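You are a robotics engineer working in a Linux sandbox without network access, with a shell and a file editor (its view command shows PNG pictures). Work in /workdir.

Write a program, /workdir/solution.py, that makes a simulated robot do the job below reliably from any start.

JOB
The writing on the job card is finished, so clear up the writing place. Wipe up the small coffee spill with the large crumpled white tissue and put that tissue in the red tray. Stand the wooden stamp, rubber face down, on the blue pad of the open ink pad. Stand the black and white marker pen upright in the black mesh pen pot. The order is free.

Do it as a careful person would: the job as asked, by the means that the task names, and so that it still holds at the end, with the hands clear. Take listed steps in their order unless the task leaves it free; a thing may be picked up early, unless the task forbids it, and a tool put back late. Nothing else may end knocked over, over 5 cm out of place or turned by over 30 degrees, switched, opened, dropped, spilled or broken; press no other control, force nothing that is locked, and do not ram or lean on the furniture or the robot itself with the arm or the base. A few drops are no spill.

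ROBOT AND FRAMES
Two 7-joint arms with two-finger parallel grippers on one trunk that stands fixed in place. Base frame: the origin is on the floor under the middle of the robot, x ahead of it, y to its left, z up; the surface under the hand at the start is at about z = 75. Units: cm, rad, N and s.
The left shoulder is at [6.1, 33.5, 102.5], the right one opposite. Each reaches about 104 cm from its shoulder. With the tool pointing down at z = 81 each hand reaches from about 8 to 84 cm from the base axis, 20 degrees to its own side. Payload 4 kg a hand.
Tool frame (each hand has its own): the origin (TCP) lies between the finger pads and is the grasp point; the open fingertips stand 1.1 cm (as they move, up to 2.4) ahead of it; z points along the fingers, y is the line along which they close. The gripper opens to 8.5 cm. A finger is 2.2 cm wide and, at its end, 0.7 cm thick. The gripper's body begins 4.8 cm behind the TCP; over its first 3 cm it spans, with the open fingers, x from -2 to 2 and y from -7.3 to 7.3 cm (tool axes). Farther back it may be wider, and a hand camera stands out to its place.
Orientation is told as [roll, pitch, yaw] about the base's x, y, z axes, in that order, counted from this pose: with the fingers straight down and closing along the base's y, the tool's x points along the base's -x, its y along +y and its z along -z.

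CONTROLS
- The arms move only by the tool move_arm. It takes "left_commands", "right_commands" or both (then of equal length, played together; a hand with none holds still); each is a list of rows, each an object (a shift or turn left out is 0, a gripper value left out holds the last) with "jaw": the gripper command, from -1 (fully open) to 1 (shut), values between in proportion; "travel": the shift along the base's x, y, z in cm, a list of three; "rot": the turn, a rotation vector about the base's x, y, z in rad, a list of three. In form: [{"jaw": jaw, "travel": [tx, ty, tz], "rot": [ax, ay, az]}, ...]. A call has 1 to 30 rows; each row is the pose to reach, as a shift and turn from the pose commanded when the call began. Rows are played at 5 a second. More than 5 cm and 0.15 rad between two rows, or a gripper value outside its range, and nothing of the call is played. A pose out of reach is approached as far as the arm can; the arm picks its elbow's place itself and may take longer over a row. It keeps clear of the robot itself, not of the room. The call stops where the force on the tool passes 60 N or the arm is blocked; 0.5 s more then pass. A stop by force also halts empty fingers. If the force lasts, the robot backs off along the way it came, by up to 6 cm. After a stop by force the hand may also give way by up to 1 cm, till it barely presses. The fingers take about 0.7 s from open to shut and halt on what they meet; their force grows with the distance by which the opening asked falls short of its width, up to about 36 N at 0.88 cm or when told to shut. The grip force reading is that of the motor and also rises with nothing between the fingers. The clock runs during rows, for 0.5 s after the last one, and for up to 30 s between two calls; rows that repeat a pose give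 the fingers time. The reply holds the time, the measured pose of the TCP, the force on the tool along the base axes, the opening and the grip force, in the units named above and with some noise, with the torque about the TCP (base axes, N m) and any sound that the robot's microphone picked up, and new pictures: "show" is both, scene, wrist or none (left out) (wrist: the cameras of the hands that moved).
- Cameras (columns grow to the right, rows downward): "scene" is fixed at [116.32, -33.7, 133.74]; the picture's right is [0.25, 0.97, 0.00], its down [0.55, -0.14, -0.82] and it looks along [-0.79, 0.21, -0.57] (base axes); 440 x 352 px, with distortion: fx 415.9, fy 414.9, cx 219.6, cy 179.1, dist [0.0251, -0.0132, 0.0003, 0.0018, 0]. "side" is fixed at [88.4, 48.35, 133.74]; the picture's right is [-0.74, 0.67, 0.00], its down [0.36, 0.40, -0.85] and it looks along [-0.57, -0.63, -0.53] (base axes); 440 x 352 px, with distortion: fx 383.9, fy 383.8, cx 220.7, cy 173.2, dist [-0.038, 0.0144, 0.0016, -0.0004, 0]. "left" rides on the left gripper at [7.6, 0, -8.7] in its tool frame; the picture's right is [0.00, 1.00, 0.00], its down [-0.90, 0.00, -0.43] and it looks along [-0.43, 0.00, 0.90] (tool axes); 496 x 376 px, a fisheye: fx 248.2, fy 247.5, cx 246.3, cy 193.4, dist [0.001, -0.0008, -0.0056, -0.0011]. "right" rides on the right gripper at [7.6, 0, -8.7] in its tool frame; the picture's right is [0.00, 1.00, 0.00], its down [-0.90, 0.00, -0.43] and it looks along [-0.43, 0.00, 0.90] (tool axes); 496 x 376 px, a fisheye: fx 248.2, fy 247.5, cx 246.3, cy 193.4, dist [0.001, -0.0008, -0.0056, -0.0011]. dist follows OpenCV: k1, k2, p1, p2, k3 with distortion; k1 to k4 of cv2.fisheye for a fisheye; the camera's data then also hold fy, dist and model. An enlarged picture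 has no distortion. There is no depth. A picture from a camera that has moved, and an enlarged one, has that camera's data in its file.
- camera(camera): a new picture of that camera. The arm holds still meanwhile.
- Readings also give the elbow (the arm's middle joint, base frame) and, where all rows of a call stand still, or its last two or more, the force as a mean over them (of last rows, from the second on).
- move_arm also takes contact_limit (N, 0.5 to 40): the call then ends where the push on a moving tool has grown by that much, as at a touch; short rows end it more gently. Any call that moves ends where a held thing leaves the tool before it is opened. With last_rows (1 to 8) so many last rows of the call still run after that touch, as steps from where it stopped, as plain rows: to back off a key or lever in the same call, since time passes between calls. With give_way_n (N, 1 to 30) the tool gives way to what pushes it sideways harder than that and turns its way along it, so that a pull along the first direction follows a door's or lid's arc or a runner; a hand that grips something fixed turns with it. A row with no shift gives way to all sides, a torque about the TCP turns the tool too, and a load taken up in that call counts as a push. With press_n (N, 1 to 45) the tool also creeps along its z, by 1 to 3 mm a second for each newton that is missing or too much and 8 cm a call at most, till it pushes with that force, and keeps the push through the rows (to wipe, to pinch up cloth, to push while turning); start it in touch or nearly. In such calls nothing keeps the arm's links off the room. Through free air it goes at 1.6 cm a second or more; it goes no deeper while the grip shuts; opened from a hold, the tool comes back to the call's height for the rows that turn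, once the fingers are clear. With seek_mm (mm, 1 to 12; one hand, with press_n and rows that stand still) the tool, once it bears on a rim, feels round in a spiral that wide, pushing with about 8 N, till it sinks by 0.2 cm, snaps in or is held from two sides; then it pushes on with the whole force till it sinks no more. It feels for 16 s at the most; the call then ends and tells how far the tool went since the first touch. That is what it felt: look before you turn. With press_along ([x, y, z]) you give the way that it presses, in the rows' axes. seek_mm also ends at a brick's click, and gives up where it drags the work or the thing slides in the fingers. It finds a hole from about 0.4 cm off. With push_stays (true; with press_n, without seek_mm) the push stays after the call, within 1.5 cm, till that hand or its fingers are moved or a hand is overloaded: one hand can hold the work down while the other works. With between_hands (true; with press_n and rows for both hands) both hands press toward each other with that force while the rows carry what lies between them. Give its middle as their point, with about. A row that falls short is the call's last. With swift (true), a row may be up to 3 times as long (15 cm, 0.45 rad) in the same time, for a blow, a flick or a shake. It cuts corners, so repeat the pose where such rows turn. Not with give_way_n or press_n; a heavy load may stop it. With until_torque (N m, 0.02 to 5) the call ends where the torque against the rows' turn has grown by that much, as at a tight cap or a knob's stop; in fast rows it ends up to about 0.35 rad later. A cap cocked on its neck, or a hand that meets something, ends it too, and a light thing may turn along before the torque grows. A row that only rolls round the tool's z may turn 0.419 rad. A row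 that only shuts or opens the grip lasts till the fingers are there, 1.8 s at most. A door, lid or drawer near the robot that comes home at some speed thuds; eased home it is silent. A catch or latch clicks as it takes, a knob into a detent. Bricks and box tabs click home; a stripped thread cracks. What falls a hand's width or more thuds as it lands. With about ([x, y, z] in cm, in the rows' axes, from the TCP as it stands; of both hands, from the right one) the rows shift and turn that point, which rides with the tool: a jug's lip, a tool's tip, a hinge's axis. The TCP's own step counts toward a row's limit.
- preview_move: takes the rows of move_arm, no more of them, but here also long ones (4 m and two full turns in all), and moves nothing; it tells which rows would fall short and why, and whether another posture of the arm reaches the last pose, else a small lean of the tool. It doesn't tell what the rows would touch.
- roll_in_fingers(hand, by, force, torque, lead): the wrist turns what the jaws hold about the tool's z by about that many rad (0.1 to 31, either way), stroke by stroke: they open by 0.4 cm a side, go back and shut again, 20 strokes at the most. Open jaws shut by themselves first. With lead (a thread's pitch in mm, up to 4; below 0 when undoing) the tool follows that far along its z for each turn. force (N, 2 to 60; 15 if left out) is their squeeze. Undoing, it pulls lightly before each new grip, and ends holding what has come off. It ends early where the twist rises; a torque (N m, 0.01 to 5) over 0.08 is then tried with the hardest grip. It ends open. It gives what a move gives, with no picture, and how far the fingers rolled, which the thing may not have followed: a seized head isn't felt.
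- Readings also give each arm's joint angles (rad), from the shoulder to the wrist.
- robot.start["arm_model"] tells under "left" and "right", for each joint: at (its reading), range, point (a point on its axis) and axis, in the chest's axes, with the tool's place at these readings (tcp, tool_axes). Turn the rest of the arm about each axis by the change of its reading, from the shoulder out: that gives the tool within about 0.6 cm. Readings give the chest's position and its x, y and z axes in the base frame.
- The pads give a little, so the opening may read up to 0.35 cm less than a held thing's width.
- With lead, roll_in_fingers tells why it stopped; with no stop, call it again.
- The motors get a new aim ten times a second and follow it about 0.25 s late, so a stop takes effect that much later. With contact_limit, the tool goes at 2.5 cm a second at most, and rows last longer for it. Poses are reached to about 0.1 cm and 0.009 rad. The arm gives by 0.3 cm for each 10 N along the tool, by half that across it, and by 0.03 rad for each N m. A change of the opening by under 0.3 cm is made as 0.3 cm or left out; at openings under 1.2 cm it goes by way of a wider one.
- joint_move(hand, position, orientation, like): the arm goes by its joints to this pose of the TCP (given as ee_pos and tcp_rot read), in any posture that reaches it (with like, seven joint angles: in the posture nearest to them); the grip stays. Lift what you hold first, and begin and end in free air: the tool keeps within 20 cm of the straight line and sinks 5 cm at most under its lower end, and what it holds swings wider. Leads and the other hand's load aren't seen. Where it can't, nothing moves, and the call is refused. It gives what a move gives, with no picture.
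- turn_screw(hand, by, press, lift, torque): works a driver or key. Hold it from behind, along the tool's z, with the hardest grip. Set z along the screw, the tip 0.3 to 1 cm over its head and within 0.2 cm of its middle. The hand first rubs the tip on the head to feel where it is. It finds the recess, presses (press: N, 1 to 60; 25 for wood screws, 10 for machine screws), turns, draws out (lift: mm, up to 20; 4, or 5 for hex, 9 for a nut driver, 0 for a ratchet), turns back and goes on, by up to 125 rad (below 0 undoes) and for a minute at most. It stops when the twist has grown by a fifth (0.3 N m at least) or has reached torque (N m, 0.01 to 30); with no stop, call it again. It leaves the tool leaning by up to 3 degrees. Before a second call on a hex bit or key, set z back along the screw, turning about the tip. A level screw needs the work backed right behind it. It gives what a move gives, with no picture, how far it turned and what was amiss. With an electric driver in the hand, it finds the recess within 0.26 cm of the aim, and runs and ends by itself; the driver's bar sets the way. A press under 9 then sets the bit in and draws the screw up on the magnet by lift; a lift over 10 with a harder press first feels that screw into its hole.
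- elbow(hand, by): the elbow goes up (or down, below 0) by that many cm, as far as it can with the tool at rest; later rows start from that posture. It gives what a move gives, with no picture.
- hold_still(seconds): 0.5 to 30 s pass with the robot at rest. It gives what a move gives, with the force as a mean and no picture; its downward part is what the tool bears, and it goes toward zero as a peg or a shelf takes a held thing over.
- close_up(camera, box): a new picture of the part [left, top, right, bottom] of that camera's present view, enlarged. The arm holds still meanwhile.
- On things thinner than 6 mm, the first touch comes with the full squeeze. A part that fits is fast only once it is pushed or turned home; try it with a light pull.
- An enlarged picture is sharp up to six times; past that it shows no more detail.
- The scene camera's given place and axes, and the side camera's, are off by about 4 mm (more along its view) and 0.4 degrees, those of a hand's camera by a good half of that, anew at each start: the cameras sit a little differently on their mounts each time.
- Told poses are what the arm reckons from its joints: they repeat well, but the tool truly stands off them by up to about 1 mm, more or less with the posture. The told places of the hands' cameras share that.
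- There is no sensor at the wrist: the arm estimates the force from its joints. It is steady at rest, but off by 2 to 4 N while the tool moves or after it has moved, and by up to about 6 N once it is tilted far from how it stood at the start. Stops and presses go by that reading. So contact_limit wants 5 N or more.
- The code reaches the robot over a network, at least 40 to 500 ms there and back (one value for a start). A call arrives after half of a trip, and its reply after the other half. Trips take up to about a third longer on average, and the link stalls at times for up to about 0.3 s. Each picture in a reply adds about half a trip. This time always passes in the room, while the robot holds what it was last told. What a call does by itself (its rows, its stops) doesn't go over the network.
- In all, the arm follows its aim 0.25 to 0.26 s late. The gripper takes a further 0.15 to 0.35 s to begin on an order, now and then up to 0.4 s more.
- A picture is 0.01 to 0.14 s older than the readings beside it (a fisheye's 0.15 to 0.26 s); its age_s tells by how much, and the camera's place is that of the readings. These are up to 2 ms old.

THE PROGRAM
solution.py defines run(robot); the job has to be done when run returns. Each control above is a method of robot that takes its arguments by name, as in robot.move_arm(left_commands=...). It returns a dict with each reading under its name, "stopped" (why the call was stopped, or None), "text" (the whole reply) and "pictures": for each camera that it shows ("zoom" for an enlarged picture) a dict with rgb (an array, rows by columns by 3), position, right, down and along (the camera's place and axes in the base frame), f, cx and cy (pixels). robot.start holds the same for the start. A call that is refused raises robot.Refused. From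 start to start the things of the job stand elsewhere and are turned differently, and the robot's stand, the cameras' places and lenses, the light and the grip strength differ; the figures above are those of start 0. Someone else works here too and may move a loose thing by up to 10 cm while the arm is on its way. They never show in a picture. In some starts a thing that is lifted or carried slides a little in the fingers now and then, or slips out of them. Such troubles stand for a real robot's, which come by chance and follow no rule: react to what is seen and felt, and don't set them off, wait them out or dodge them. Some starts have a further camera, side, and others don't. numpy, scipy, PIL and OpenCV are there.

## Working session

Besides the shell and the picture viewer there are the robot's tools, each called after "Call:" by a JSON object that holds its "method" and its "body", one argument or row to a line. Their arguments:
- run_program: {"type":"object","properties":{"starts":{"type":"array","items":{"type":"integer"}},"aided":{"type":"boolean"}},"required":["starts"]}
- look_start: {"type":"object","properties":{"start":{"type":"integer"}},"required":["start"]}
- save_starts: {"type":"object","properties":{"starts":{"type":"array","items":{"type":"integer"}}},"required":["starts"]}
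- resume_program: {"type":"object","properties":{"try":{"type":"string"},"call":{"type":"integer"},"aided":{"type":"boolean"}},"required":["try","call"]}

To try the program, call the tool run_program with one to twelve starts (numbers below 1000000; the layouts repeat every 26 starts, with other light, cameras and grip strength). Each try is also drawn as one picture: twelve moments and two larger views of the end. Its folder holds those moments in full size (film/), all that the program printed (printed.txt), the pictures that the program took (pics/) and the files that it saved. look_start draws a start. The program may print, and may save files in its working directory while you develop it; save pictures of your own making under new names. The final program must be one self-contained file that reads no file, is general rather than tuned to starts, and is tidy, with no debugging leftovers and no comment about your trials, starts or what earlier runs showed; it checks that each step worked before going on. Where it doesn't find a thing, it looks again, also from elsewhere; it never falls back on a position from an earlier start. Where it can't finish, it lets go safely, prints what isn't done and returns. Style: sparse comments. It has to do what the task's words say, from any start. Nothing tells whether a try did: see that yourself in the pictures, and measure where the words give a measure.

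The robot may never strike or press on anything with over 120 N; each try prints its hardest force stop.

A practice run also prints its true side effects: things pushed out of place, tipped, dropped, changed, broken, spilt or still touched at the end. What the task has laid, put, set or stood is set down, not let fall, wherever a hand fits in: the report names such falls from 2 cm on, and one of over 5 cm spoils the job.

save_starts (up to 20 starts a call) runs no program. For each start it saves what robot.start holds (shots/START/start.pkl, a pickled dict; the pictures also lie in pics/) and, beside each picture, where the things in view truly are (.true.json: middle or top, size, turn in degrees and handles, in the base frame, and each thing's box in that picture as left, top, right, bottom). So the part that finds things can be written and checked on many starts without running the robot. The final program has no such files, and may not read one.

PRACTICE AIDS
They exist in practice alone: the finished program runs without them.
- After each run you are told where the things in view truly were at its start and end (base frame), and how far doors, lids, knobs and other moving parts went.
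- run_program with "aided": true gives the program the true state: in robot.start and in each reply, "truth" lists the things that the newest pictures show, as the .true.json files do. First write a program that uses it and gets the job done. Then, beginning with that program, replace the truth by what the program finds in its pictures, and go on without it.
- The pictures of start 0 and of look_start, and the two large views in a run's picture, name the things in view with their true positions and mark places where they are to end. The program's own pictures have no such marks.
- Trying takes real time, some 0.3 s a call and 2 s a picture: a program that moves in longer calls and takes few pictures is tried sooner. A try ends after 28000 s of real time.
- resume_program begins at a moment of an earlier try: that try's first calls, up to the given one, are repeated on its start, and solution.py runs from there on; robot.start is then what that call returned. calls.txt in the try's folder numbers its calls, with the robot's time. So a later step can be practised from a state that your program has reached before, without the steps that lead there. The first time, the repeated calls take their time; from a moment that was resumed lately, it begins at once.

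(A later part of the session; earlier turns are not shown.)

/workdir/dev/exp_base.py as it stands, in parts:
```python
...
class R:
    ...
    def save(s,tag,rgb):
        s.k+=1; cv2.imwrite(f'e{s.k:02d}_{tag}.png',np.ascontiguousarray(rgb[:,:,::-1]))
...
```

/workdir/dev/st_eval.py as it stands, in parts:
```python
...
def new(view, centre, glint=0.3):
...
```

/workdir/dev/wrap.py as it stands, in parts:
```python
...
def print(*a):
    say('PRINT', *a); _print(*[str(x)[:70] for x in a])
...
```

View /workdir/dev/v.png

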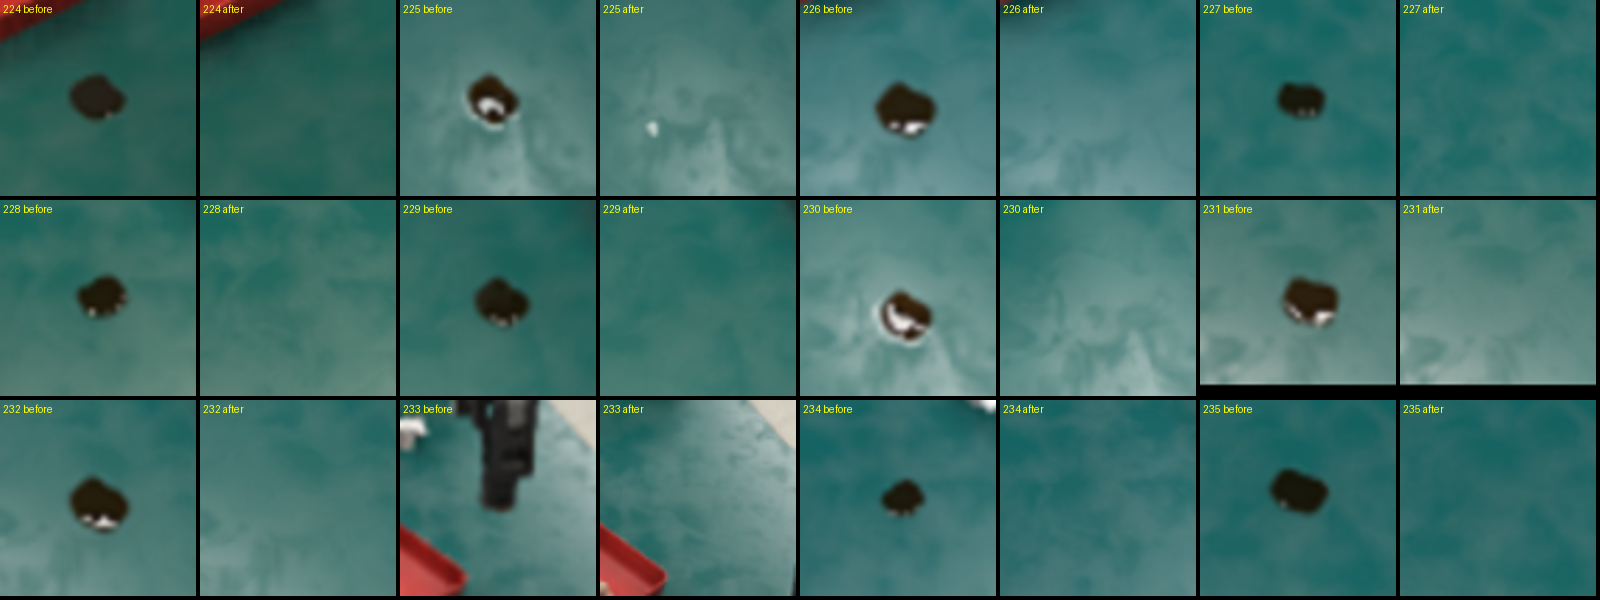

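```bash
cd /workdir; cat dev/spillsheet.py; for s in 050_start216 050_start221 051_start226 051_start230; do echo == $s; ls runs/$s | head; cat runs/$s/printed.txt | head -30; grep -n -i "left the\|leaves\|slip" runs/$s/calls.txt | head; done
```

```text
import sys,glob,json,numpy as np,cv2
sys.path.insert(0,'/workdir/dev')
exec(open('/workdir/dev/rp.py').read())
from PIL import Image, ImageDraw
dirs=[d for r in sys.argv[1:] for d in sorted(glob.glob(f'/workdir/runs/{r}_start*'))]
T=200; cols=8
sh=Image.new('RGB',(cols*T,((2*len(dirs)+cols-1)//cols)*T))
for i,d in enumerate(dirs):
    vs=[picview(f,8.5) for f in sorted(glob.glob(d+'/pics/*_right.png'))[1:4]]
    sp=find_spill(vs+startviews(d)[2:])
    sc=View(load(d+'/pics/000_scene.png'))
    fs=sorted(glob.glob(d+'/film/*.png'))
    u,v=sc.project(sp.at); k=400/sc.rgb.shape[0]; u=u*k+(640-sc.rgb.shape[1]*k)/2; v*=k
    for j,f in enumerate((fs[1],fs[-1])):
        a=Image.open(f).convert('RGB').crop((int(u-35),int(v-35),int(u+35),int(v+35))).resize((T-4,T-4),Image.BICUBIC)
        ImageDraw.Draw(a).text((3,3),d.split('start')[1]+(' before',' after')[j],fill='yellow')
        n=2*i+j; sh.paste(a,((n%cols)*T,(n//cols)*T))
sh.save('/workdir/dev/v.png')
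== 050_start216
calls.txt
film
film.png
pics
printed.txt
solution.py
Setback: stopped in row 3 (right hand): the held thing left the tool; the commanded pose is now the measured one
The writing place is cleared.
== 050_start221
calls.txt
film
film.png
pics
printed.txt
solution.py
Setback: stopped in row 3 (right hand): the held thing left the tool; the commanded pose is now the measured one
The writing place is cleared.
== 051_start226
calls.txt
film
film.png
pics
printed.txt
solution.py
Setback: stopped in row 5 (right hand): the held thing left the tool; the commanded pose is now the measured one
The writing place is cleared.
== 051_start230
calls.txt
film
film.png
pics
printed.txt
solution.py
Setback: stopped in row 3 (right hand): the held thing left the tool; the commanded pose is now the measured one
The writing place is cleared.
```

```bash
cd /workdir; ls runs/051_start233/pics runs/051_start233/film runs/051_start225/pics; cat > /tmp/cs.py <<'E'
import glob,sys
from PIL import Image, ImageDraw
def sheet(files,out,cols,w):
    ims=[Image.open(f).convert('RGB') for f in files]
    h=int(w*ims[0].height/ims[0].width)
    sh=Image.new('RGB',(cols*w,((len(ims)+cols-1)//cols)*h))
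    for i,(f,a) in enumerate(zip(files,ims)):
        a=a.resize((w,h)); ImageDraw.Draw(a).text((3,3),f.split('_start')[1],fill='yellow')
        sh.paste(a,((i%cols)*w,(i//cols)*h))
    sh.save(out)
d='/workdir/runs/051_start233'
fs=sorted(glob.glob(d+'/film/*.png'))
sheet([fs[0],fs[2],fs[3],fs[-1]],'/workdir/dev/v233.png',2,800)
d='/workdir/runs/051_start225'
sheet(sorted(glob.glob(d+'/pics/*_right.png'))[-9:],'/workdir/dev/v225.png',3,496)
E
python3 /tmp/cs.py
```

```text
runs/051_start225/pics:
000_left.json
000_left.png
000_right.json
000_right.png
000_scene.json
000_scene.png
000_side.json
000_side.png
005_right.json
005_right.png
006_right.json
006_right.png
007_right.json
007_right.png
010_right.json
010_right.png
012_right.json
012_right.png
019_right.json
019_right.png
027_right.json
027_right.png
031_right.json
031_right.png
032_right.json
032_right.png
041_right.json
041_right.png
051_right.json
051_right.png
052_right.json
052_right.png
054_right.json
054_right.png
056_right.json
056_right.png
058_right.json
058_right.png
064_right.json
064_right.png
075_right.json
075_right.png
076_right.json
076_right.png
086_right.json
086_right.png
088_right.json
088_right.png
090_right.json
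090_right.png
096_right.json
096_right.png
097_right.json
097_right.png
098_right.json
098_right.png
099_right.json
099_right.png
101_right.json
101_right.png

runs/051_start233/film:
00_0s.png
01_21s.png
02_33s.png
03_55s.png
04_68s.png
05_82s.png
06_97s.png
07_111s.png
08_129s.png
09_163s.png
10_188s.png
11_204s.png

runs/051_start233/pics:
000_left.json
000_left.png
000_right.json
000_right.png
000_scene.json
000_scene.png
000_side.json
000_side.png
006_right.json
006_right.png
007_right.json
007_right.png
008_right.json
008_right.png
011_right.json
011_right.png
013_right.json
013_right.png
020_right.json
020_right.png
028_right.json
028_right.png
032_right.json
032_right.png
033_right.json
033_right.png
042_right.json
042_right.png
051_right.json
051_right.png
053_right.json
053_right.png
054_right.json
054_right.png
057_right.json
057_right.png
058_right.json
058_right.png
065_right.json
065_right.png
074_right.json
074_right.png
075_right.json
075_right.png
084_right.json
084_right.png
087_right.json
087_right.png
089_right.json
089_right.png
094_right.json
094_right.png
095_right.json
095_right.png
096_right.json
096_right.png
097_right.json
097_right.png
099_right.json
099_right.png
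```

View /workdir/dev/v233.png

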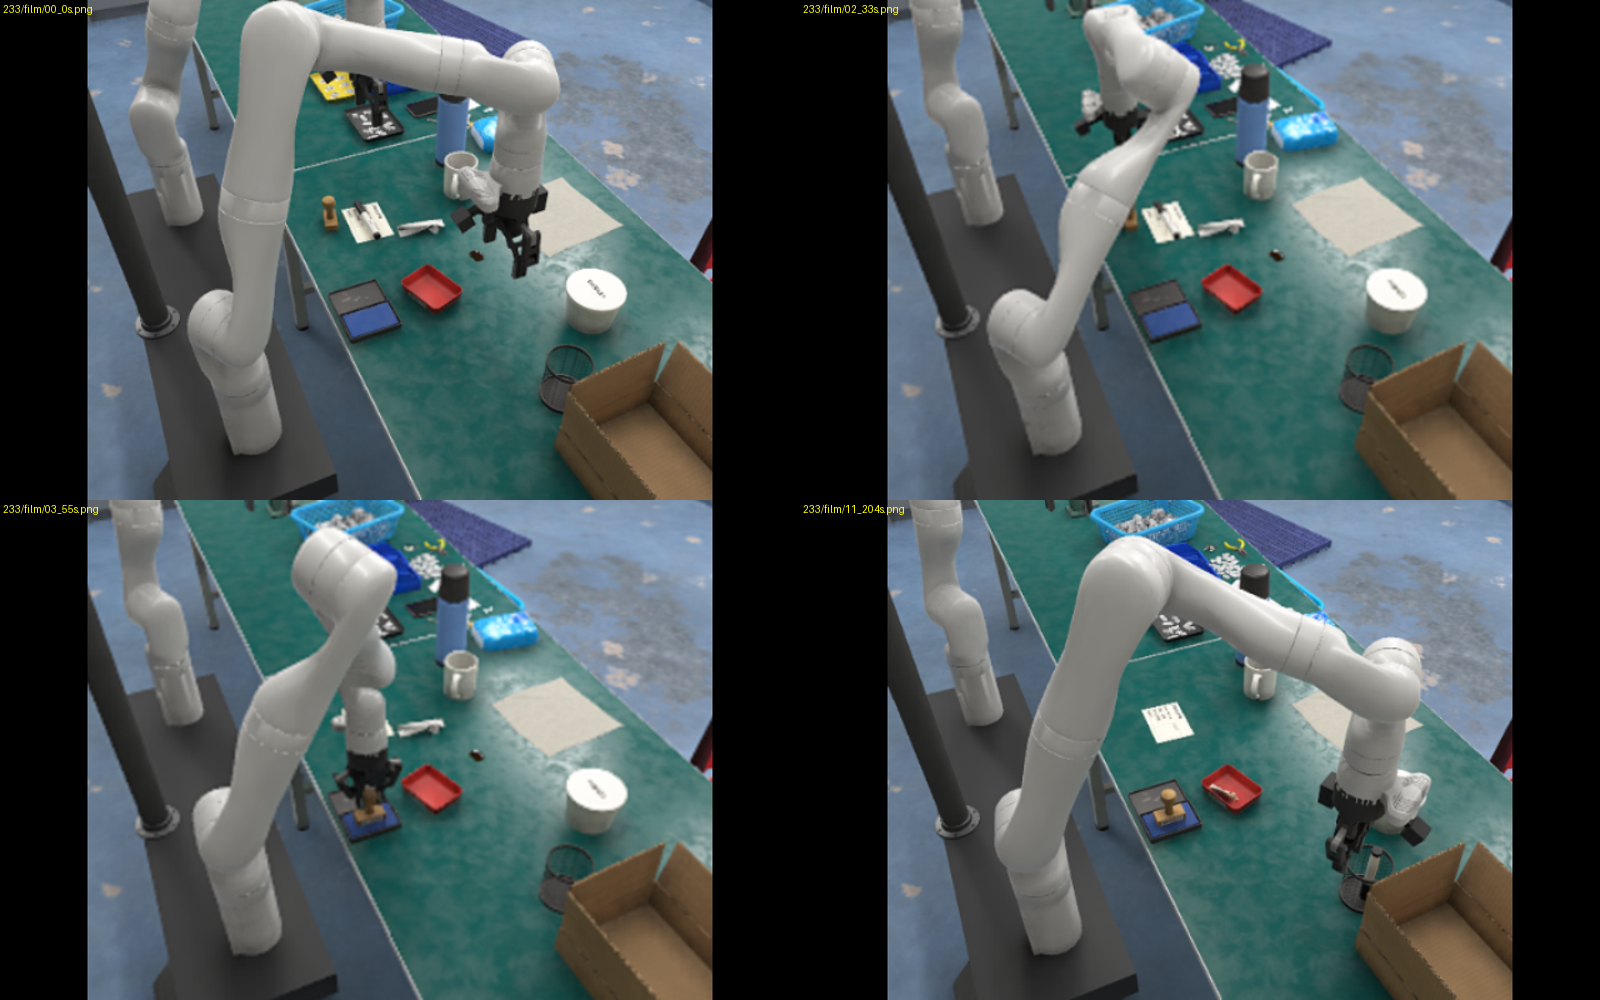

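View /workdir/dev/v225.png

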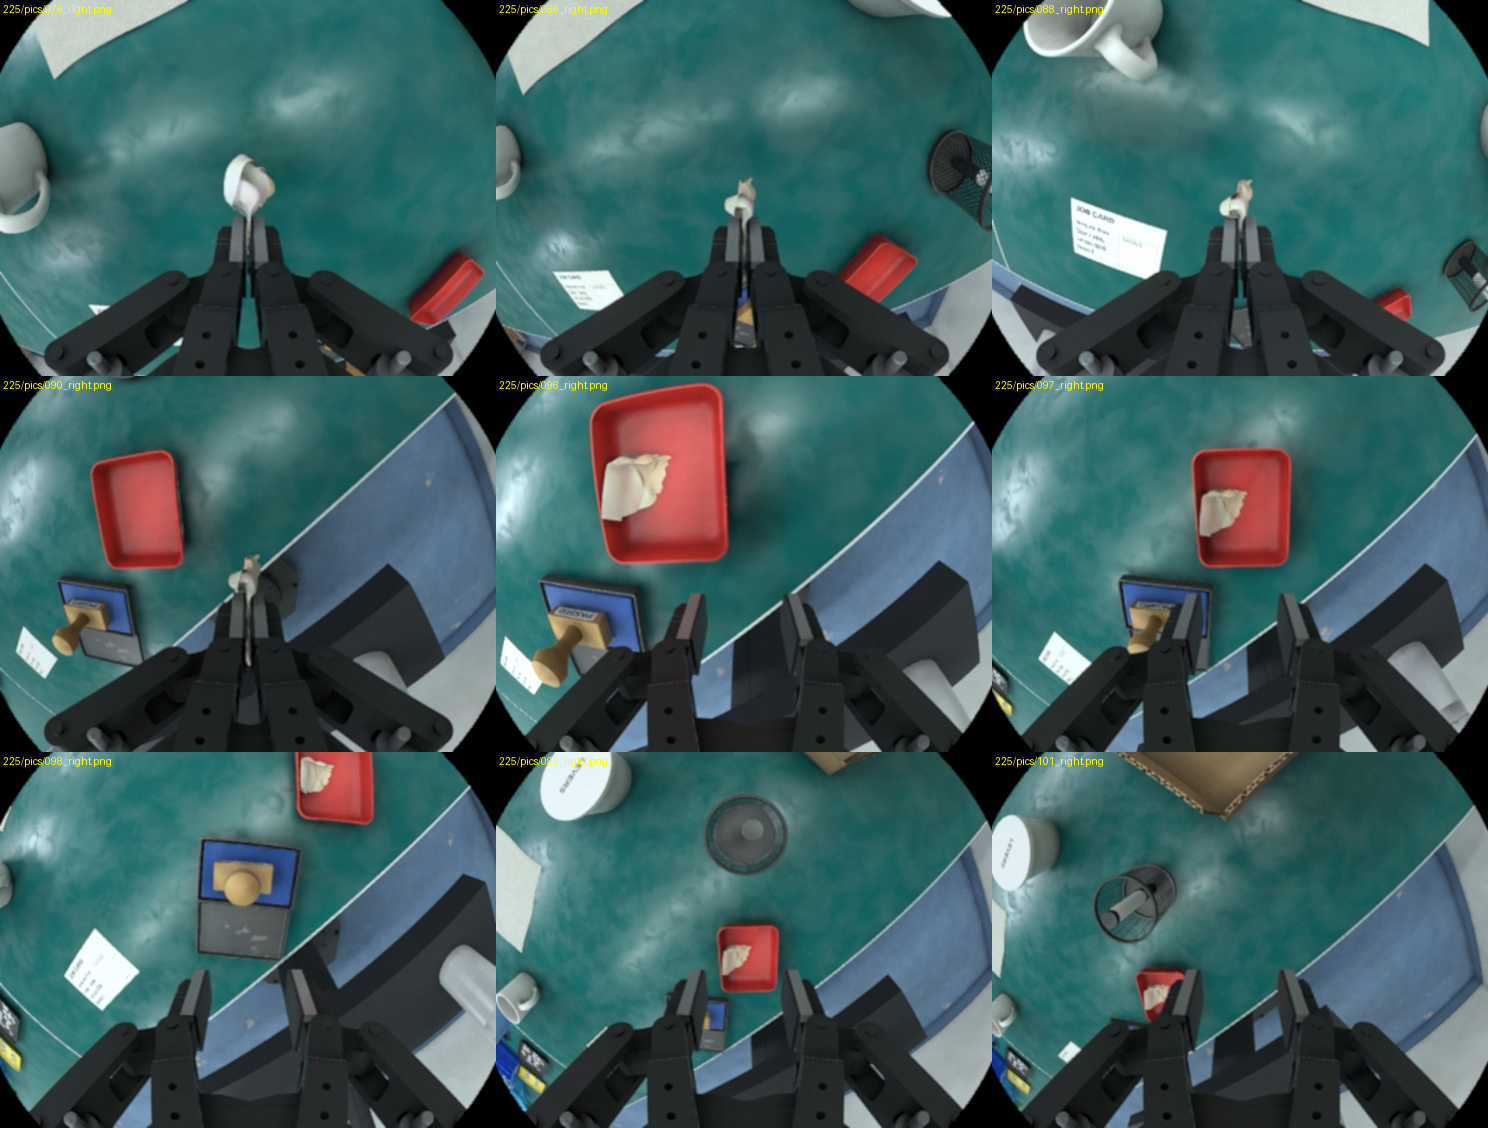

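```bash
cd /workdir; head -5 runs/051_start226/calls.txt | cut -c1-250; cat > /tmp/cs2.py <<'E'
import glob
from PIL import Image, ImageDraw
ds=['050_start216','050_start221','051_start226','051_start230']
w,h=200,152
rows=[]
for d in ds:
    fs=sorted(glob.glob(f'/workdir/runs/{d}/pics/*_right.png'))[4:]
    print(d,[f.split('/')[-1][:3] for f in fs])
    rows.append(fs[:24])
sh=Image.new('RGB',(8*w,12*h))
for r,fs in enumerate(rows):
    for i,f in enumerate(fs):
        a=Image.open(f).convert('RGB').resize((w,h)); ImageDraw.Draw(a).text((3,3),ds[r][-3:]+' '+f.split('/')[-1][:3],fill='yellow')
        sh.paste(a,((i%8)*w,(r*3+i//8)*h))
sh.save('/workdir/dev/vslip.png')
E
python3 /tmp/cs2.py; for s in 050_start216 050_start221 051_start226 051_start230; do echo == $s; grep -n -i "stop\|held" runs/$s/calls.txt | cut -c1-220 | head; done
```

```text
1 4.3 s move_arm
2 5.1 s move_arm
3 14.0 s joint_move
4 15.2 s move_arm
5 18.1 s move_arm
050_start216 ['011', '012', '020', '028', '032', '033', '043', '045', '046', '050', '051', '060', '069', '071', '072', '076', '077', '085', '094', '096', '098', '104', '105', '106', '107', '109']
050_start221 ['011', '012', '020', '028', '032', '033', '042', '047', '049', '050', '053', '055', '062', '073', '074', '084', '086', '089', '094', '095', '096', '098', '099']
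051_start226 ['011', '013', '020', '028', '032', '033', '042', '049', '051', '052', '056', '058', '065', '076', '077', '087', '089', '091', '097', '098', '099', '100', '102']
051_start230 ['011', '013', '020', '028', '032', '033', '042', '045', '049', '051', '052', '056', '058', '065', '076', '077', '086', '088', '090', '096', '097', '098', '099', '101']
== 050_start216
== 050_start221
== 051_start226
== 051_start230
```

View /workdir/dev/vslip.png

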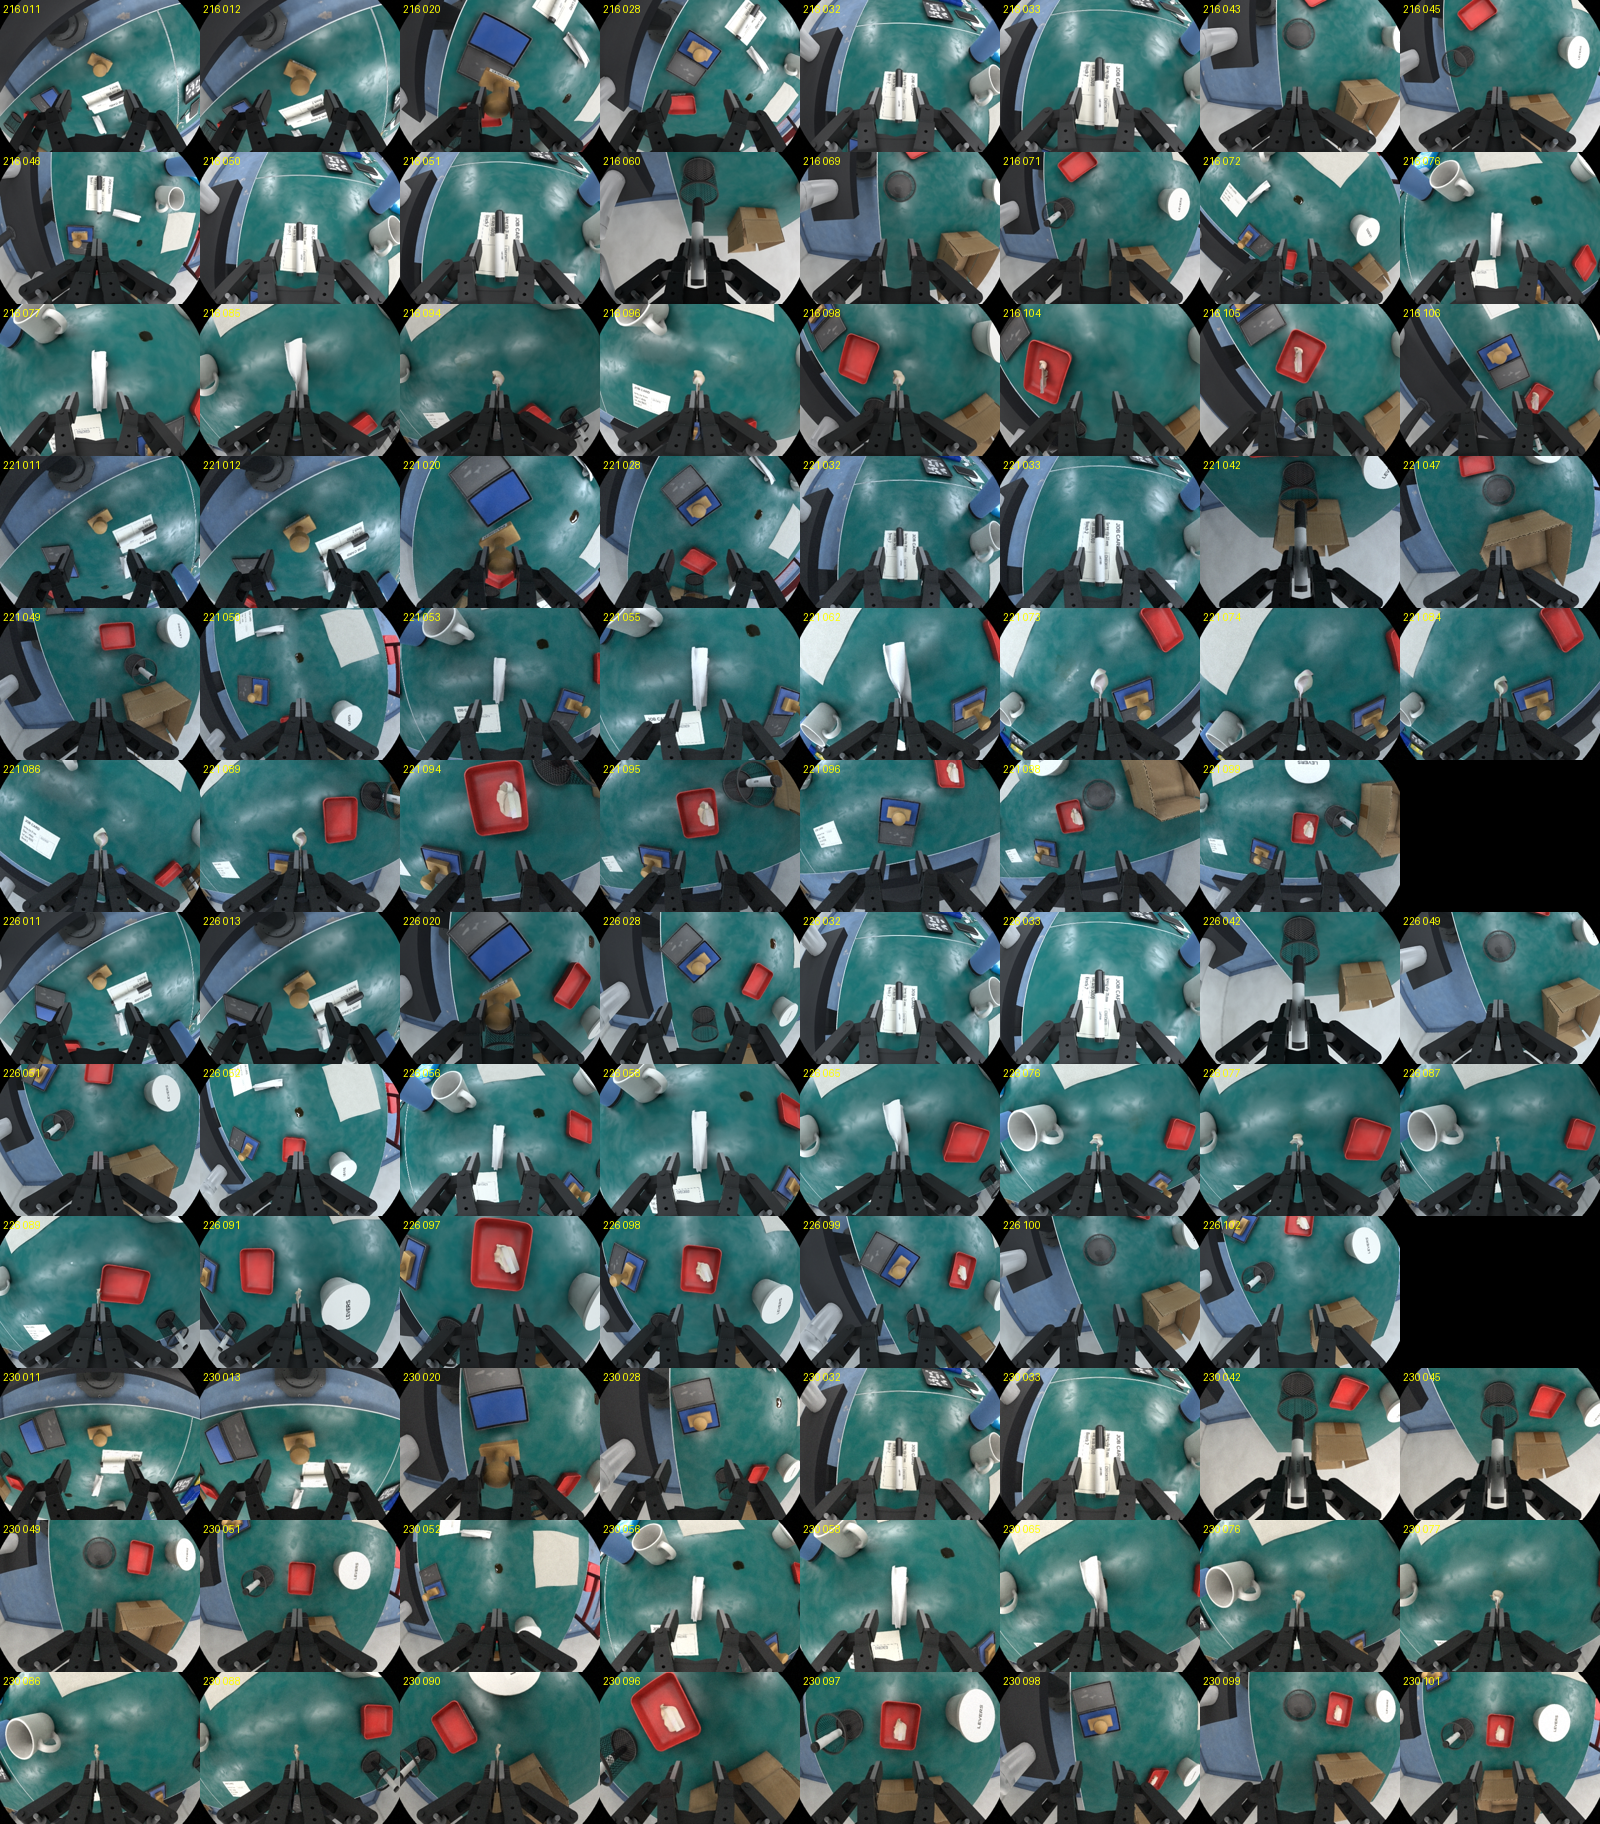

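```bash
cd /workdir; for s in 050_start221 051_start226 051_start230 051_start225; do echo == $s; sed -n 40,52p runs/$s/calls.txt | tr '\n' ';'; echo; done; grep -n "def " solution.py | sed -n 1,140p
```

```text
== 050_start221
40 91.6 s move_arm;41 95.8 s move_arm;42 97.2 s move_arm;43 99.8 s move_arm;44 102.8 s move_arm;45 104.2 s move_arm;46 107.5 s move_arm;47 109.3 s move_arm;48 116.2 s move_arm;49 123.0 s move_arm;50 129.9 s move_arm;51 131.3 s move_arm;52 131.7 s preview_move;
== 051_start226
40 86.7 s move_arm;41 88.3 s preview_move;42 88.4 s preview_move;43 92.0 s move_arm;44 95.8 s move_arm;45 96.8 s move_arm;46 99.2 s move_arm;47 101.6 s move_arm;48 102.8 s move_arm;49 102.9 s preview_move;50 105.7 s move_arm;51 107.2 s move_arm;52 113.8 s move_arm;
== 051_start230
40 95.0 s move_arm;41 96.7 s preview_move;42 96.8 s preview_move;43 100.9 s move_arm;44 104.8 s move_arm;45 105.8 s move_arm;46 108.5 s move_arm;47 111.1 s move_arm;48 112.3 s move_arm;49 112.6 s preview_move;50 115.4 s move_arm;51 116.9 s move_arm;52 123.6 s move_arm;
== 051_start225
40 84.9 s move_arm;41 88.2 s move_arm;42 89.8 s preview_move;43 93.3 s move_arm;44 97.2 s move_arm;45 98.2 s move_arm;46 100.7 s move_arm;47 103.1 s move_arm;48 104.3 s move_arm;49 107.2 s move_arm;50 108.8 s move_arm;51 115.4 s move_arm;52 122.1 s move_arm;
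31:def ramp(value, zero, one):
35:def wrap(angle, period=2 * np.pi):
39:def heading(angle):
43:def turn(yaw, pitch=0.0, roll=0.0):
47:def axes(pose):
52:def pose_at(point, yaw, pitch=0.0, offset=(0.0, 0.0, 0.0)):
57:def shifted(pose, shift):
61:def apart(a, b):
65:def box_corners(xs, ys, zs):
69:def finger_reach(width):
74:def climb(score, start, steps, halvings=4):
99:    def local(self, points):
104:    def __init__(self, area, step):
110:    def around(cls, point, radius, step):
115:    def points(self, z):
118:    def disc(self, radius):
122:    def patch(self, radius, yaw=0.0):
134:    def __init__(self, picture, pose=None, width=None):
160:    def _clear_of_hand(self, width):
177:    def project(self, points):
196:    def sample(self, image, points):
202:    def hide(self, spheres):
210:def plan_view(views, colour, grid, z, unseen, least=False):
217:def box(u, v, length, width, middle=0.0):
221:def ring(u, v, inner, outer):
226:def unit(kernel):
230:def outlined(u, v, length, width, middle=0.0, border=1.2):
235:def match(views, near, layers, kernels, period, least, z=TABLE):
239:    def best(grid, yaws, margin):
260:def find_pad(views, near=None):
265:def find_tray(views, near=None):
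269:def find_card(views, near=None):
273:def find_pot(views, near=None):
274:    def kernels(u, v):
280:def find_marker(views, near=None):
285:    def by_cap(u, v):
290:    def by_barrel(u, v):
297:def find_spill(views, near=None):
298:    def kernels(u, v):
309:def blob_shape(points):
320:def tissue_blobs(views, near, card, soaked):
357:def lathe(*rings):
376:    def __init__(self, view, point, unsure, reach=np.inf):
400:    def overlap(self, knob, attitude):
410:def stamp_fits(view, middle, floor):
415:        def fit(p):
418:        def guess(yaw):
426:def find_stamp(views, near, ground):
442:def held_stamp(view, knob, attitude):
448:    def placed(p):
452:    def fit(p):
459:def held_marker(view, grip, free):
475:    def index(back):
479:    def mean(a, b):
483:    def rise(i):
493:def stain_left(view, centre):
511:def tissue_in_tray(view, tray):
530:    def __init__(self):
537:    def carve(self, view):
545:    def forget(self, point, radius):
549:    def near_edge(self):
552:    def _on_table(self):
555:    def gaps(self, points):
560:    def in_plain_view(self, point, eye):
565:    def bulky(self, point):
571:def hand_spheres(width, fingers):
592:def between(start, poses, stride, swing):
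603:    def __init__(self, robot, side):
613:    def _note(self, reply, aim, played):
623:    def width(self):
627:    def force(self):
630:    def strain(self, pose):
638:    def _rows(self, path, width=None):
649:    def _lead_in(self, pose):
655:    def can_reach(self, poses):
662:    def play(self, path, width=None, **options):
677:    def short_of(self, pose):
681:    def must_play(self, path, width=None, **options):
686:    def move(self, *poses, stride=4.0, width=None, look=False, **options):
694:    def take_posture(self, pose, joints):
703:    def feel(self, goal, stride=0.5, limit=6):
718:    def grip(self, width):
724:    def _view(self, reply):
755:    def of(cls, name, pose, foot, attitude, standoff, awkward):
759:    def spheres(self):
763:    def standing(self, target):
779:def both_ways(yaw):
783:def stamp_holds(stamp):
793:def marker_holds(marker):
803:def holds_from_above(holds_of, thing):
813:def within(thing, size, points, margin=0.0):
817:def tissue_holds(tissue, tray):
835:    def __init__(self, robot):
846:    def find(self, name, views, near=None):
855:    def ground(self, point):
861:    def prepare(self):
884:    def search(self, name):
901:    def known(self, name):
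906:    def vantage(self, point, beyond, height, aside=0):
912:    def inspect(self, name, *standoff):
925:    def past_load(self, view):
932:    def posts(self, load=None):
942:    def cost(self, pose, passing=False, load=None):
954:    def travel(self, goal, width=None):
958:        def route(lean, lowest):
959:            def corners(level):
962:            def cost(level):
976:    def rise(self, height, stride=2.0):
979:    def unwind(self):
987:    def first_in_reach(self, options):
994:    def places(self, hold, target):
1006:    def hold_cost(self, hold):
1010:    def choose_hold(self, holds, target):
1016:    def take(self, name, holds_of, target, opening):
1032:    def roomier(self, name, thing, holds_of):
1034:        def cost(other):
1046:    def shift(self, thing, goal, holds_of, opening):
1048:        def laying(hold):
1058:    def grasp(self, thing, hold, holds_of, opening):
1088:    def holding(self):
1092:    def check_hold(self):
1096:    def measure_hold(self, view):
1110:    def bring(self, target):
1133:    def set_down(self, place, opening, slack):
1142:    def let_go(self, opening):
1147:    def recover(self, setback):
1160:    def put_back(self):
1170:    def place_stamp(self):
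1175:    def stamp_is_on_pad(self):
1185:    def place_marker(self):
1190:    def marker_is_in_pot(self):
1206:    def wipe_and_bin(self):
1219:    def wipe(self):
1244:    def find_stain(self, allowed):
1257:    def shed(self):
1275:    def tissue_is_in_tray(self):
1280:    def attempt(self, work, is_done, done=False):
1302:    def marker_first(self):
1312:    def run(self):
1326:def run(robot):
```

```bash
cd /workdir; sed -n 1,30p solution.py; sed -n 600,830p solution.py
```

```text
"""Clears the writing place: stamp onto the ink pad, marker into the pen pot,
spill wiped up with the tissue, tissue into the red tray.

The right arm does the work and finds everything with its hand camera.
Units are cm and rad. A hand pose is [x, y, z, yaw, pitch].
"""
from contextlib import suppress
from dataclasses import dataclass, replace
from functools import partial

import cv2
import numpy as np
from scipy import ndimage
from scipy.spatial.transform import Rotation

TABLE = 75.0
UP = np.array([0.0, 0.0, 1.0])
DOWN = np.diag([-1.0, 1.0, -1.0])
WORK_AREA = (16.0, 84.0, -68.0, 36.0)

PAD_SIZE, PAD_TOP = (9.6, 5.8), TABLE + 1.4
TRAY_SIZE, TRAY_FLOOR, TRAY_RIM = (11.0, 8.5), TABLE + 0.4, TABLE + 2.8
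POT_RADIUS, POT_FLOOR, POT_RIM = 4.0, TABLE + 0.4, TABLE + 9.8
CARD_SIZE = (12.7, 9.0)
STAMP_BLOCK, STAMP_KNOB, STAMP_HEIGHT = (6.0, 3.2), 6.4, 7.8
MARKER_LENGTH, MARKER_RADIUS, MARKER_CAP, MARKER_PLUG = 13.5, 0.9, 4.9, 0.85


# ---------------------------------------------------------------- geometry



class Arm:
    def __init__(self, robot, side):
        self.robot, self.side = robot, side
        self._note(robot.start, np.zeros(5), False)
        chest = np.array(robot.start["chest position"])
        model = robot.start["arm_model"][side]
        joints = np.array(model["point"])
        self.shoulder = chest + joints[1]
        self.span = np.linalg.norm(joints[3] - joints[1]) + np.linalg.norm(joints[5] - joints[3])
        self.hand_length = np.linalg.norm(model["tcp"] - joints[5])

    def _note(self, reply, aim, played):
        """Takes in a reply. Rows count from the last aim if the arm got there, else from the reading."""
        roll, pitch, yaw = reply[self.side + "_tcp_rot"]
        self.reply = reply
        self.pose = np.r_[reply[self.side + "_ee_pos"], aim[3] + wrap(yaw - aim[3]), pitch]
        error = self.pose - aim
        there = played and np.linalg.norm(error[:3]) < 0.4 and np.abs([roll, *error[3:]]).max() < 0.015
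        self.aim, self.tool = (aim, axes(aim)) if there else (self.pose, turn(yaw, pitch, roll) @ DOWN)

    @property
    def width(self):
        return self.reply[self.side + "_gripper_width"]

    @property
    def force(self):
        return np.array(self.reply[self.side + "_contact_force"])

    def strain(self, pose):
        """A cost that grows as the elbow or the wrist's roll nears the end of its range."""
        x, y, z = pose[:3] - self.hand_length * axes(pose)[:, 2] - self.shoulder
        stretch = np.sqrt(x * x + y * y + z * z) / self.span
        roll = pose[3] + 2.5 - 0.8 * np.arctan2(y, x)
        excess = np.array([(stretch - 0.92) / 0.015, (stretch - 0.965) / 0.004, (0.45 - stretch) / 0.025, (abs(roll) - 2.3) / 0.15])
        return float((np.maximum(excess, 0) ** 2).sum())

    def _rows(self, path, width=None):
        rows, last = [], np.zeros(3)
        for pose, opening in zip(path, np.broadcast_to(width, len(path))):
            vector = Rotation.from_matrix(axes(pose) @ self.tool.T).as_rotvec()
            other = vector * (1 - 2 * np.pi / max(np.linalg.norm(vector), 1e-6))
            last = min(vector, other, key=lambda v: np.linalg.norm(v - last))
            rows.append({"travel": (pose - self.aim)[:3].tolist(), "rot": last.tolist()})
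            if opening is not None:
                rows[-1]["jaw"] = float(np.clip(1 - opening / 4.25, -1, 1))
        return rows

    def _lead_in(self, pose):
        """Rows that take out a turn that a stopped move has left, where that is too much for one row."""
        vector = Rotation.from_matrix(axes(pose) @ self.tool.T).as_rotvec()
        count = int(np.linalg.norm(vector) / 0.148)
        return [{"rot": (vector * (k + 1) / (count + 1)).tolist()} for k in range(count)]

    def can_reach(self, poses):
        try:
            reply = self.robot.preview_move(**{self.side + "_commands": self._rows(between(self.pose, poses, 30, 0.7))})
        except self.robot.Refused:
            return False
        return "fall short" not in reply["text"]

    def play(self, path, width=None, **options):
        """Plays poses as rows; returns why the arm stopped early, if it did."""
        while path:
            lead = self._lead_in(path[0])
            rows, path = path[:30 - len(lead)], path[30 - len(lead):]
            extra = {key: value for key, value in options.items() if not path or key != "show"}
            try:
                reply = self.robot.move_arm(**{self.side + "_commands": lead + self._rows(rows, width)}, **extra)
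            except self.robot.Refused as refusal:
                raise Setback(f"a move was refused: {refusal}") from None
            self._note(reply, rows[-1], not reply["stopped"])
            if reply["stopped"] or self.short_of(rows[-1]):
                return reply["stopped"]
        return None

    def short_of(self, pose):
        error = self.pose - pose
        return np.linalg.norm(error[:3]) > 1.5 or np.abs(error[3:]).max() > 0.12

    def must_play(self, path, width=None, **options):
        stopped = self.play(path, width, **options)
        if stopped:
            raise Setback(stopped)

    def move(self, *poses, stride=4.0, width=None, look=False, **options):
        """A move through free air; with look, returns the hand camera's view at its end."""
        path = between(self.pose, poses, stride, 0.033 * max(stride, 3))
        self.must_play(path + path[-1:] * 2 * look, width, **options, **({"show": "wrist"} if look else {}))
        if self.short_of(poses[-1]):
            raise OutOfReach("the arm fell short of its aim")
        return self._view(self.reply) if look else None

    def take_posture(self, pose, joints):
        """Goes to a pose in the posture nearest to these joint angles, if it can."""
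        try:
            reply = self.robot.joint_move(hand=self.side, position=pose[:3].tolist(), orientation=[0.0, pose[4], pose[3]], like=joints)
        except self.robot.Refused:
            return False
        self._note(reply, pose, False)
        return True

    def feel(self, goal, stride=0.5, limit=6):
        """Moves toward the goal till something is touched; returns the distance left."""
        for _ in range(3):
            resting = self.force
            stopped = self.play(between(self.pose, [goal], stride, 0.1), contact_limit=limit)
            left = float(np.linalg.norm(self.pose[:3] - goal[:3]))
            if stopped and "force" not in stopped:
                raise Setback(stopped)
            if not stopped or left < 0.3:
                break
            stopped = self.play(between(self.pose, [self.pose + (goal - self.pose) * min(1, 0.5 / left)], 0.17, 0.1), contact_limit=limit)
            if stopped or np.linalg.norm(self.force - resting) > limit:
                break
        return float(np.linalg.norm(self.pose[:3] - goal[:3]))

    def grip(self, width):
        self.play([self.aim] * 5, width)
        if self.reply[self.side + "_gripper_force"] < 5 and abs(self.width - width) > 0.5:
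            self.play([self.aim] * 3, width)
        return self.width

    def _view(self, reply):
        return View(reply["pictures"][self.side], self.pose, self.width)


# ---------------------------------------------------------------- the job

YAWS = np.radians(np.arange(-270, 61, 15))
STATIONS = np.array([[42, -40, 114, -0.3, 0], [56, -14, 112, 0, 0], [38, 4, 114, 0, 0],
                     [30, -18, 110, -0.6, 0], [60, -42, 112, -0.6, 0], [48, -20, 114, -1.6, 0], [50, 6, 110, 0.3, -0.25]])
ELBOW_OUT = [-0.9, 0.6, -1.4, 1.4, 0.6, 1.6, 2.2]
BODIES = {"stamp": [(x, y, 1.2, 1.5) for x in (-2, 0, 2) for y in (-0.7, 0.7)] + [(0, 0, 3.6, 1.3), (0, 0, STAMP_KNOB, 1.9)],
          "marker": [(0, 0, z, 1.15) for z in np.arange(0.6, MARKER_LENGTH, 1.0)],
          "tissue": [(x, 0, 0.8 + 0.3 * x, 2.0) for x in (-5, -3, -1, 1, 3)]}
HELD_WIDTHS = {"stamp": (1.2, 3.8), "marker": (1.2, 2.3), "tissue": (0.08, 3.0)}
CAMERA = np.array([7.6, 0.0, -8.7])
MARKER_GRIP = np.array([-0.6, 0.0, 1.9])
FINGER_HEEL = np.array([1.1, 0.0, -0.9])  # the part of the fingers that would first meet the pot's rim


@dataclass
class Hold:
    """A way to hold a thing: the pose it is taken at, its foot and axes in the tool frame, and from where
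    (beyond, aside and above) its target can be seen past it. A hold without that only serves to shift the thing."""
    name: str
    pose: np.ndarray
    foot: np.ndarray
    attitude: np.ndarray
    standoff: tuple
    awkward: float

    @classmethod
    def of(cls, name, pose, foot, attitude, standoff, awkward):
        tool = axes(pose).T
        return cls(name, pose, tool @ (foot - pose[:3]), tool @ attitude, standoff, awkward)

    def spheres(self):
        body = np.array(BODIES[self.name], float)
        return np.c_[self.foot + body[:, :3] @ self.attitude.T, body[:, 3]]

    def standing(self, target):
        """Hand poses that stand the thing on the target, each with its awkwardness."""
        pitch = np.clip(np.arctan2(self.attitude[0, 2], -self.attitude[2, 2]), -1.25, 1.0)
        length = turn(0, pitch) @ DOWN @ self.attitude[:, 0]
        aligned = wrap(target.yaw - np.arctan2(length[1], length[0]), np.pi) - np.pi * np.arange(3)
        if self.name == "marker":  # past the pot's middle, which leaves room for the fingers
            return [(0.4 * abs(yaw - self.pose[3]), pose_at(target.at + 1.2 * heading(yaw), yaw, pitch, self.foot)) for yaw in YAWS]
        if self.name == "stamp":  # one that was lying may be stood askew first
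            askew = [(8, yaw) for yaw in YAWS if abs(pitch) > 0.6]
            return [(more + 0.4 * abs(yaw - self.pose[3]), pose_at(target.at, yaw, pitch, self.foot))
                    for more, yaw in [(0, yaw) for yaw in aligned] + askew]
        return [(15 * abs(lean) + 4 * abs(wrap(yaw - aligned[0], np.pi)) + 0.4 * abs(yaw - self.pose[3]),
                 pose_at(target.at - heading(yaw), yaw, pitch + lean, self.foot))  # the tissue sinks forward once let go
                for yaw in YAWS for lean in (0, -0.25, 0.25, -0.45, 0.45)]


def both_ways(yaw):
    return wrap(yaw) - np.array([0, 2 * np.pi])


def stamp_holds(stamp):
    attitude = turn(stamp.yaw) @ STAMP_RESTS[stamp.lying][0]
    foot = stamp.at - STAMP_KNOB * attitude[:, 2]
    if stamp.lying:
        return [Hold.of("stamp", pose_at(stamp.at, yaw, pitch, (-0.2, 0, 1.2)), foot, attitude, (-0.5, 0, 4.5), awkward=12 * (np.pi / 4 - pitch))
                for yaw in both_ways(stamp.yaw + np.pi) for pitch in np.radians([45, 35])]
    return [Hold.of("stamp", pose_at(stamp.at, yaw, pitch, (0, 0, 0.1)), foot, attitude, (6, 0, 4),
                    awkward=20 * abs(pitch) + 0.3 * abs(yaw + 0.6)) for yaw in YAWS for pitch in np.radians([0, -14, 14, -26, 26])]


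def marker_holds(marker):
    """Slanted grips, so that pitching the hand stands the marker up; as near its middle as the pot's depth allows."""
    foot, holds = marker.at + MARKER_LENGTH / 2 * heading(marker.yaw), []
    for pitch in np.radians([45, 35, 25]):
        free = POT_RIM - POT_FLOOR + 0.1 - (turn(0, pitch - np.pi / 2) @ DOWN @ (FINGER_HEEL - MARKER_GRIP))[2]
        holds += [Hold.of("marker", pose_at(foot - free * heading(marker.yaw), yaw, pitch, MARKER_GRIP), foot, turn(marker.yaw, -np.pi / 2),
                          (-4, 0, POT_RIM - POT_FLOOR + 2.5), awkward=12 * (np.pi / 4 - pitch)) for yaw in both_ways(marker.yaw + np.pi)]
    return holds


def holds_from_above(holds_of, thing):
    """Grips on a lying stamp or marker that need little room."""
    slanted = holds_of(thing)[0]
    tool = axes(slanted.pose)
    depth, shifts = (1.0, [0]) if slanted.name == "stamp" else (1.75, [0, -3, 3])
    return [Hold.of(slanted.name, pose_at(thing.at + shift * heading(thing.yaw), yaw, pitch, (0, 0, depth)),
                    slanted.pose[:3] + tool @ slanted.foot, tool @ slanted.attitude, (), awkward=abs(shift) + 10 * abs(pitch))
            for shift in shifts for yaw in wrap(thing.yaw, np.pi) - np.pi * np.arange(3) for pitch in (0, -0.35, 0.35)]


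def within(thing, size, points, margin=0.0):
    return (np.abs(thing.local(points))[..., :2] < np.array(size) / 2 - margin).all(-1)


def tissue_holds(tissue, tray):
    """Slanted grips near either end: the rest then hangs below the fingers like a mop, and doesn't wind round them."""
    ahead = max(0.0, tissue.size[0] / 2 - 2.3)
    foot = np.array([0.6 * ahead, 0, 3.2 + 0.375 * ahead])
    holds = []
    for yaw in wrap(tissue.yaw, np.pi) - np.pi * np.arange(2):
        for twist in (0, -0.3, 0.3):
            tips = tissue.at + ahead * heading(yaw) - 0.45 * UP
            sweep = tips + box_corners((-2, 0, 2), (-3.2, 0, 3.2), (0,)) @ turn(yaw + twist).T
            on_wall = tray is not None and within(tray, TRAY_SIZE, sweep, -0.5).any() and not within(tray, TRAY_SIZE, sweep, 0.7).all()
            if on_wall:
                tips[2] = TRAY_RIM + 0.7
            holds += [Hold("tissue", pose_at(tips, yaw + twist, pitch, (0, 0, 2.4)), foot, DOWN, (2, 10, 11),
                           awkward=8 * abs(twist) + 12 * (np.pi / 6 - pitch) + 10 * on_wall) for pitch in np.radians([30, 15, 0])]
```

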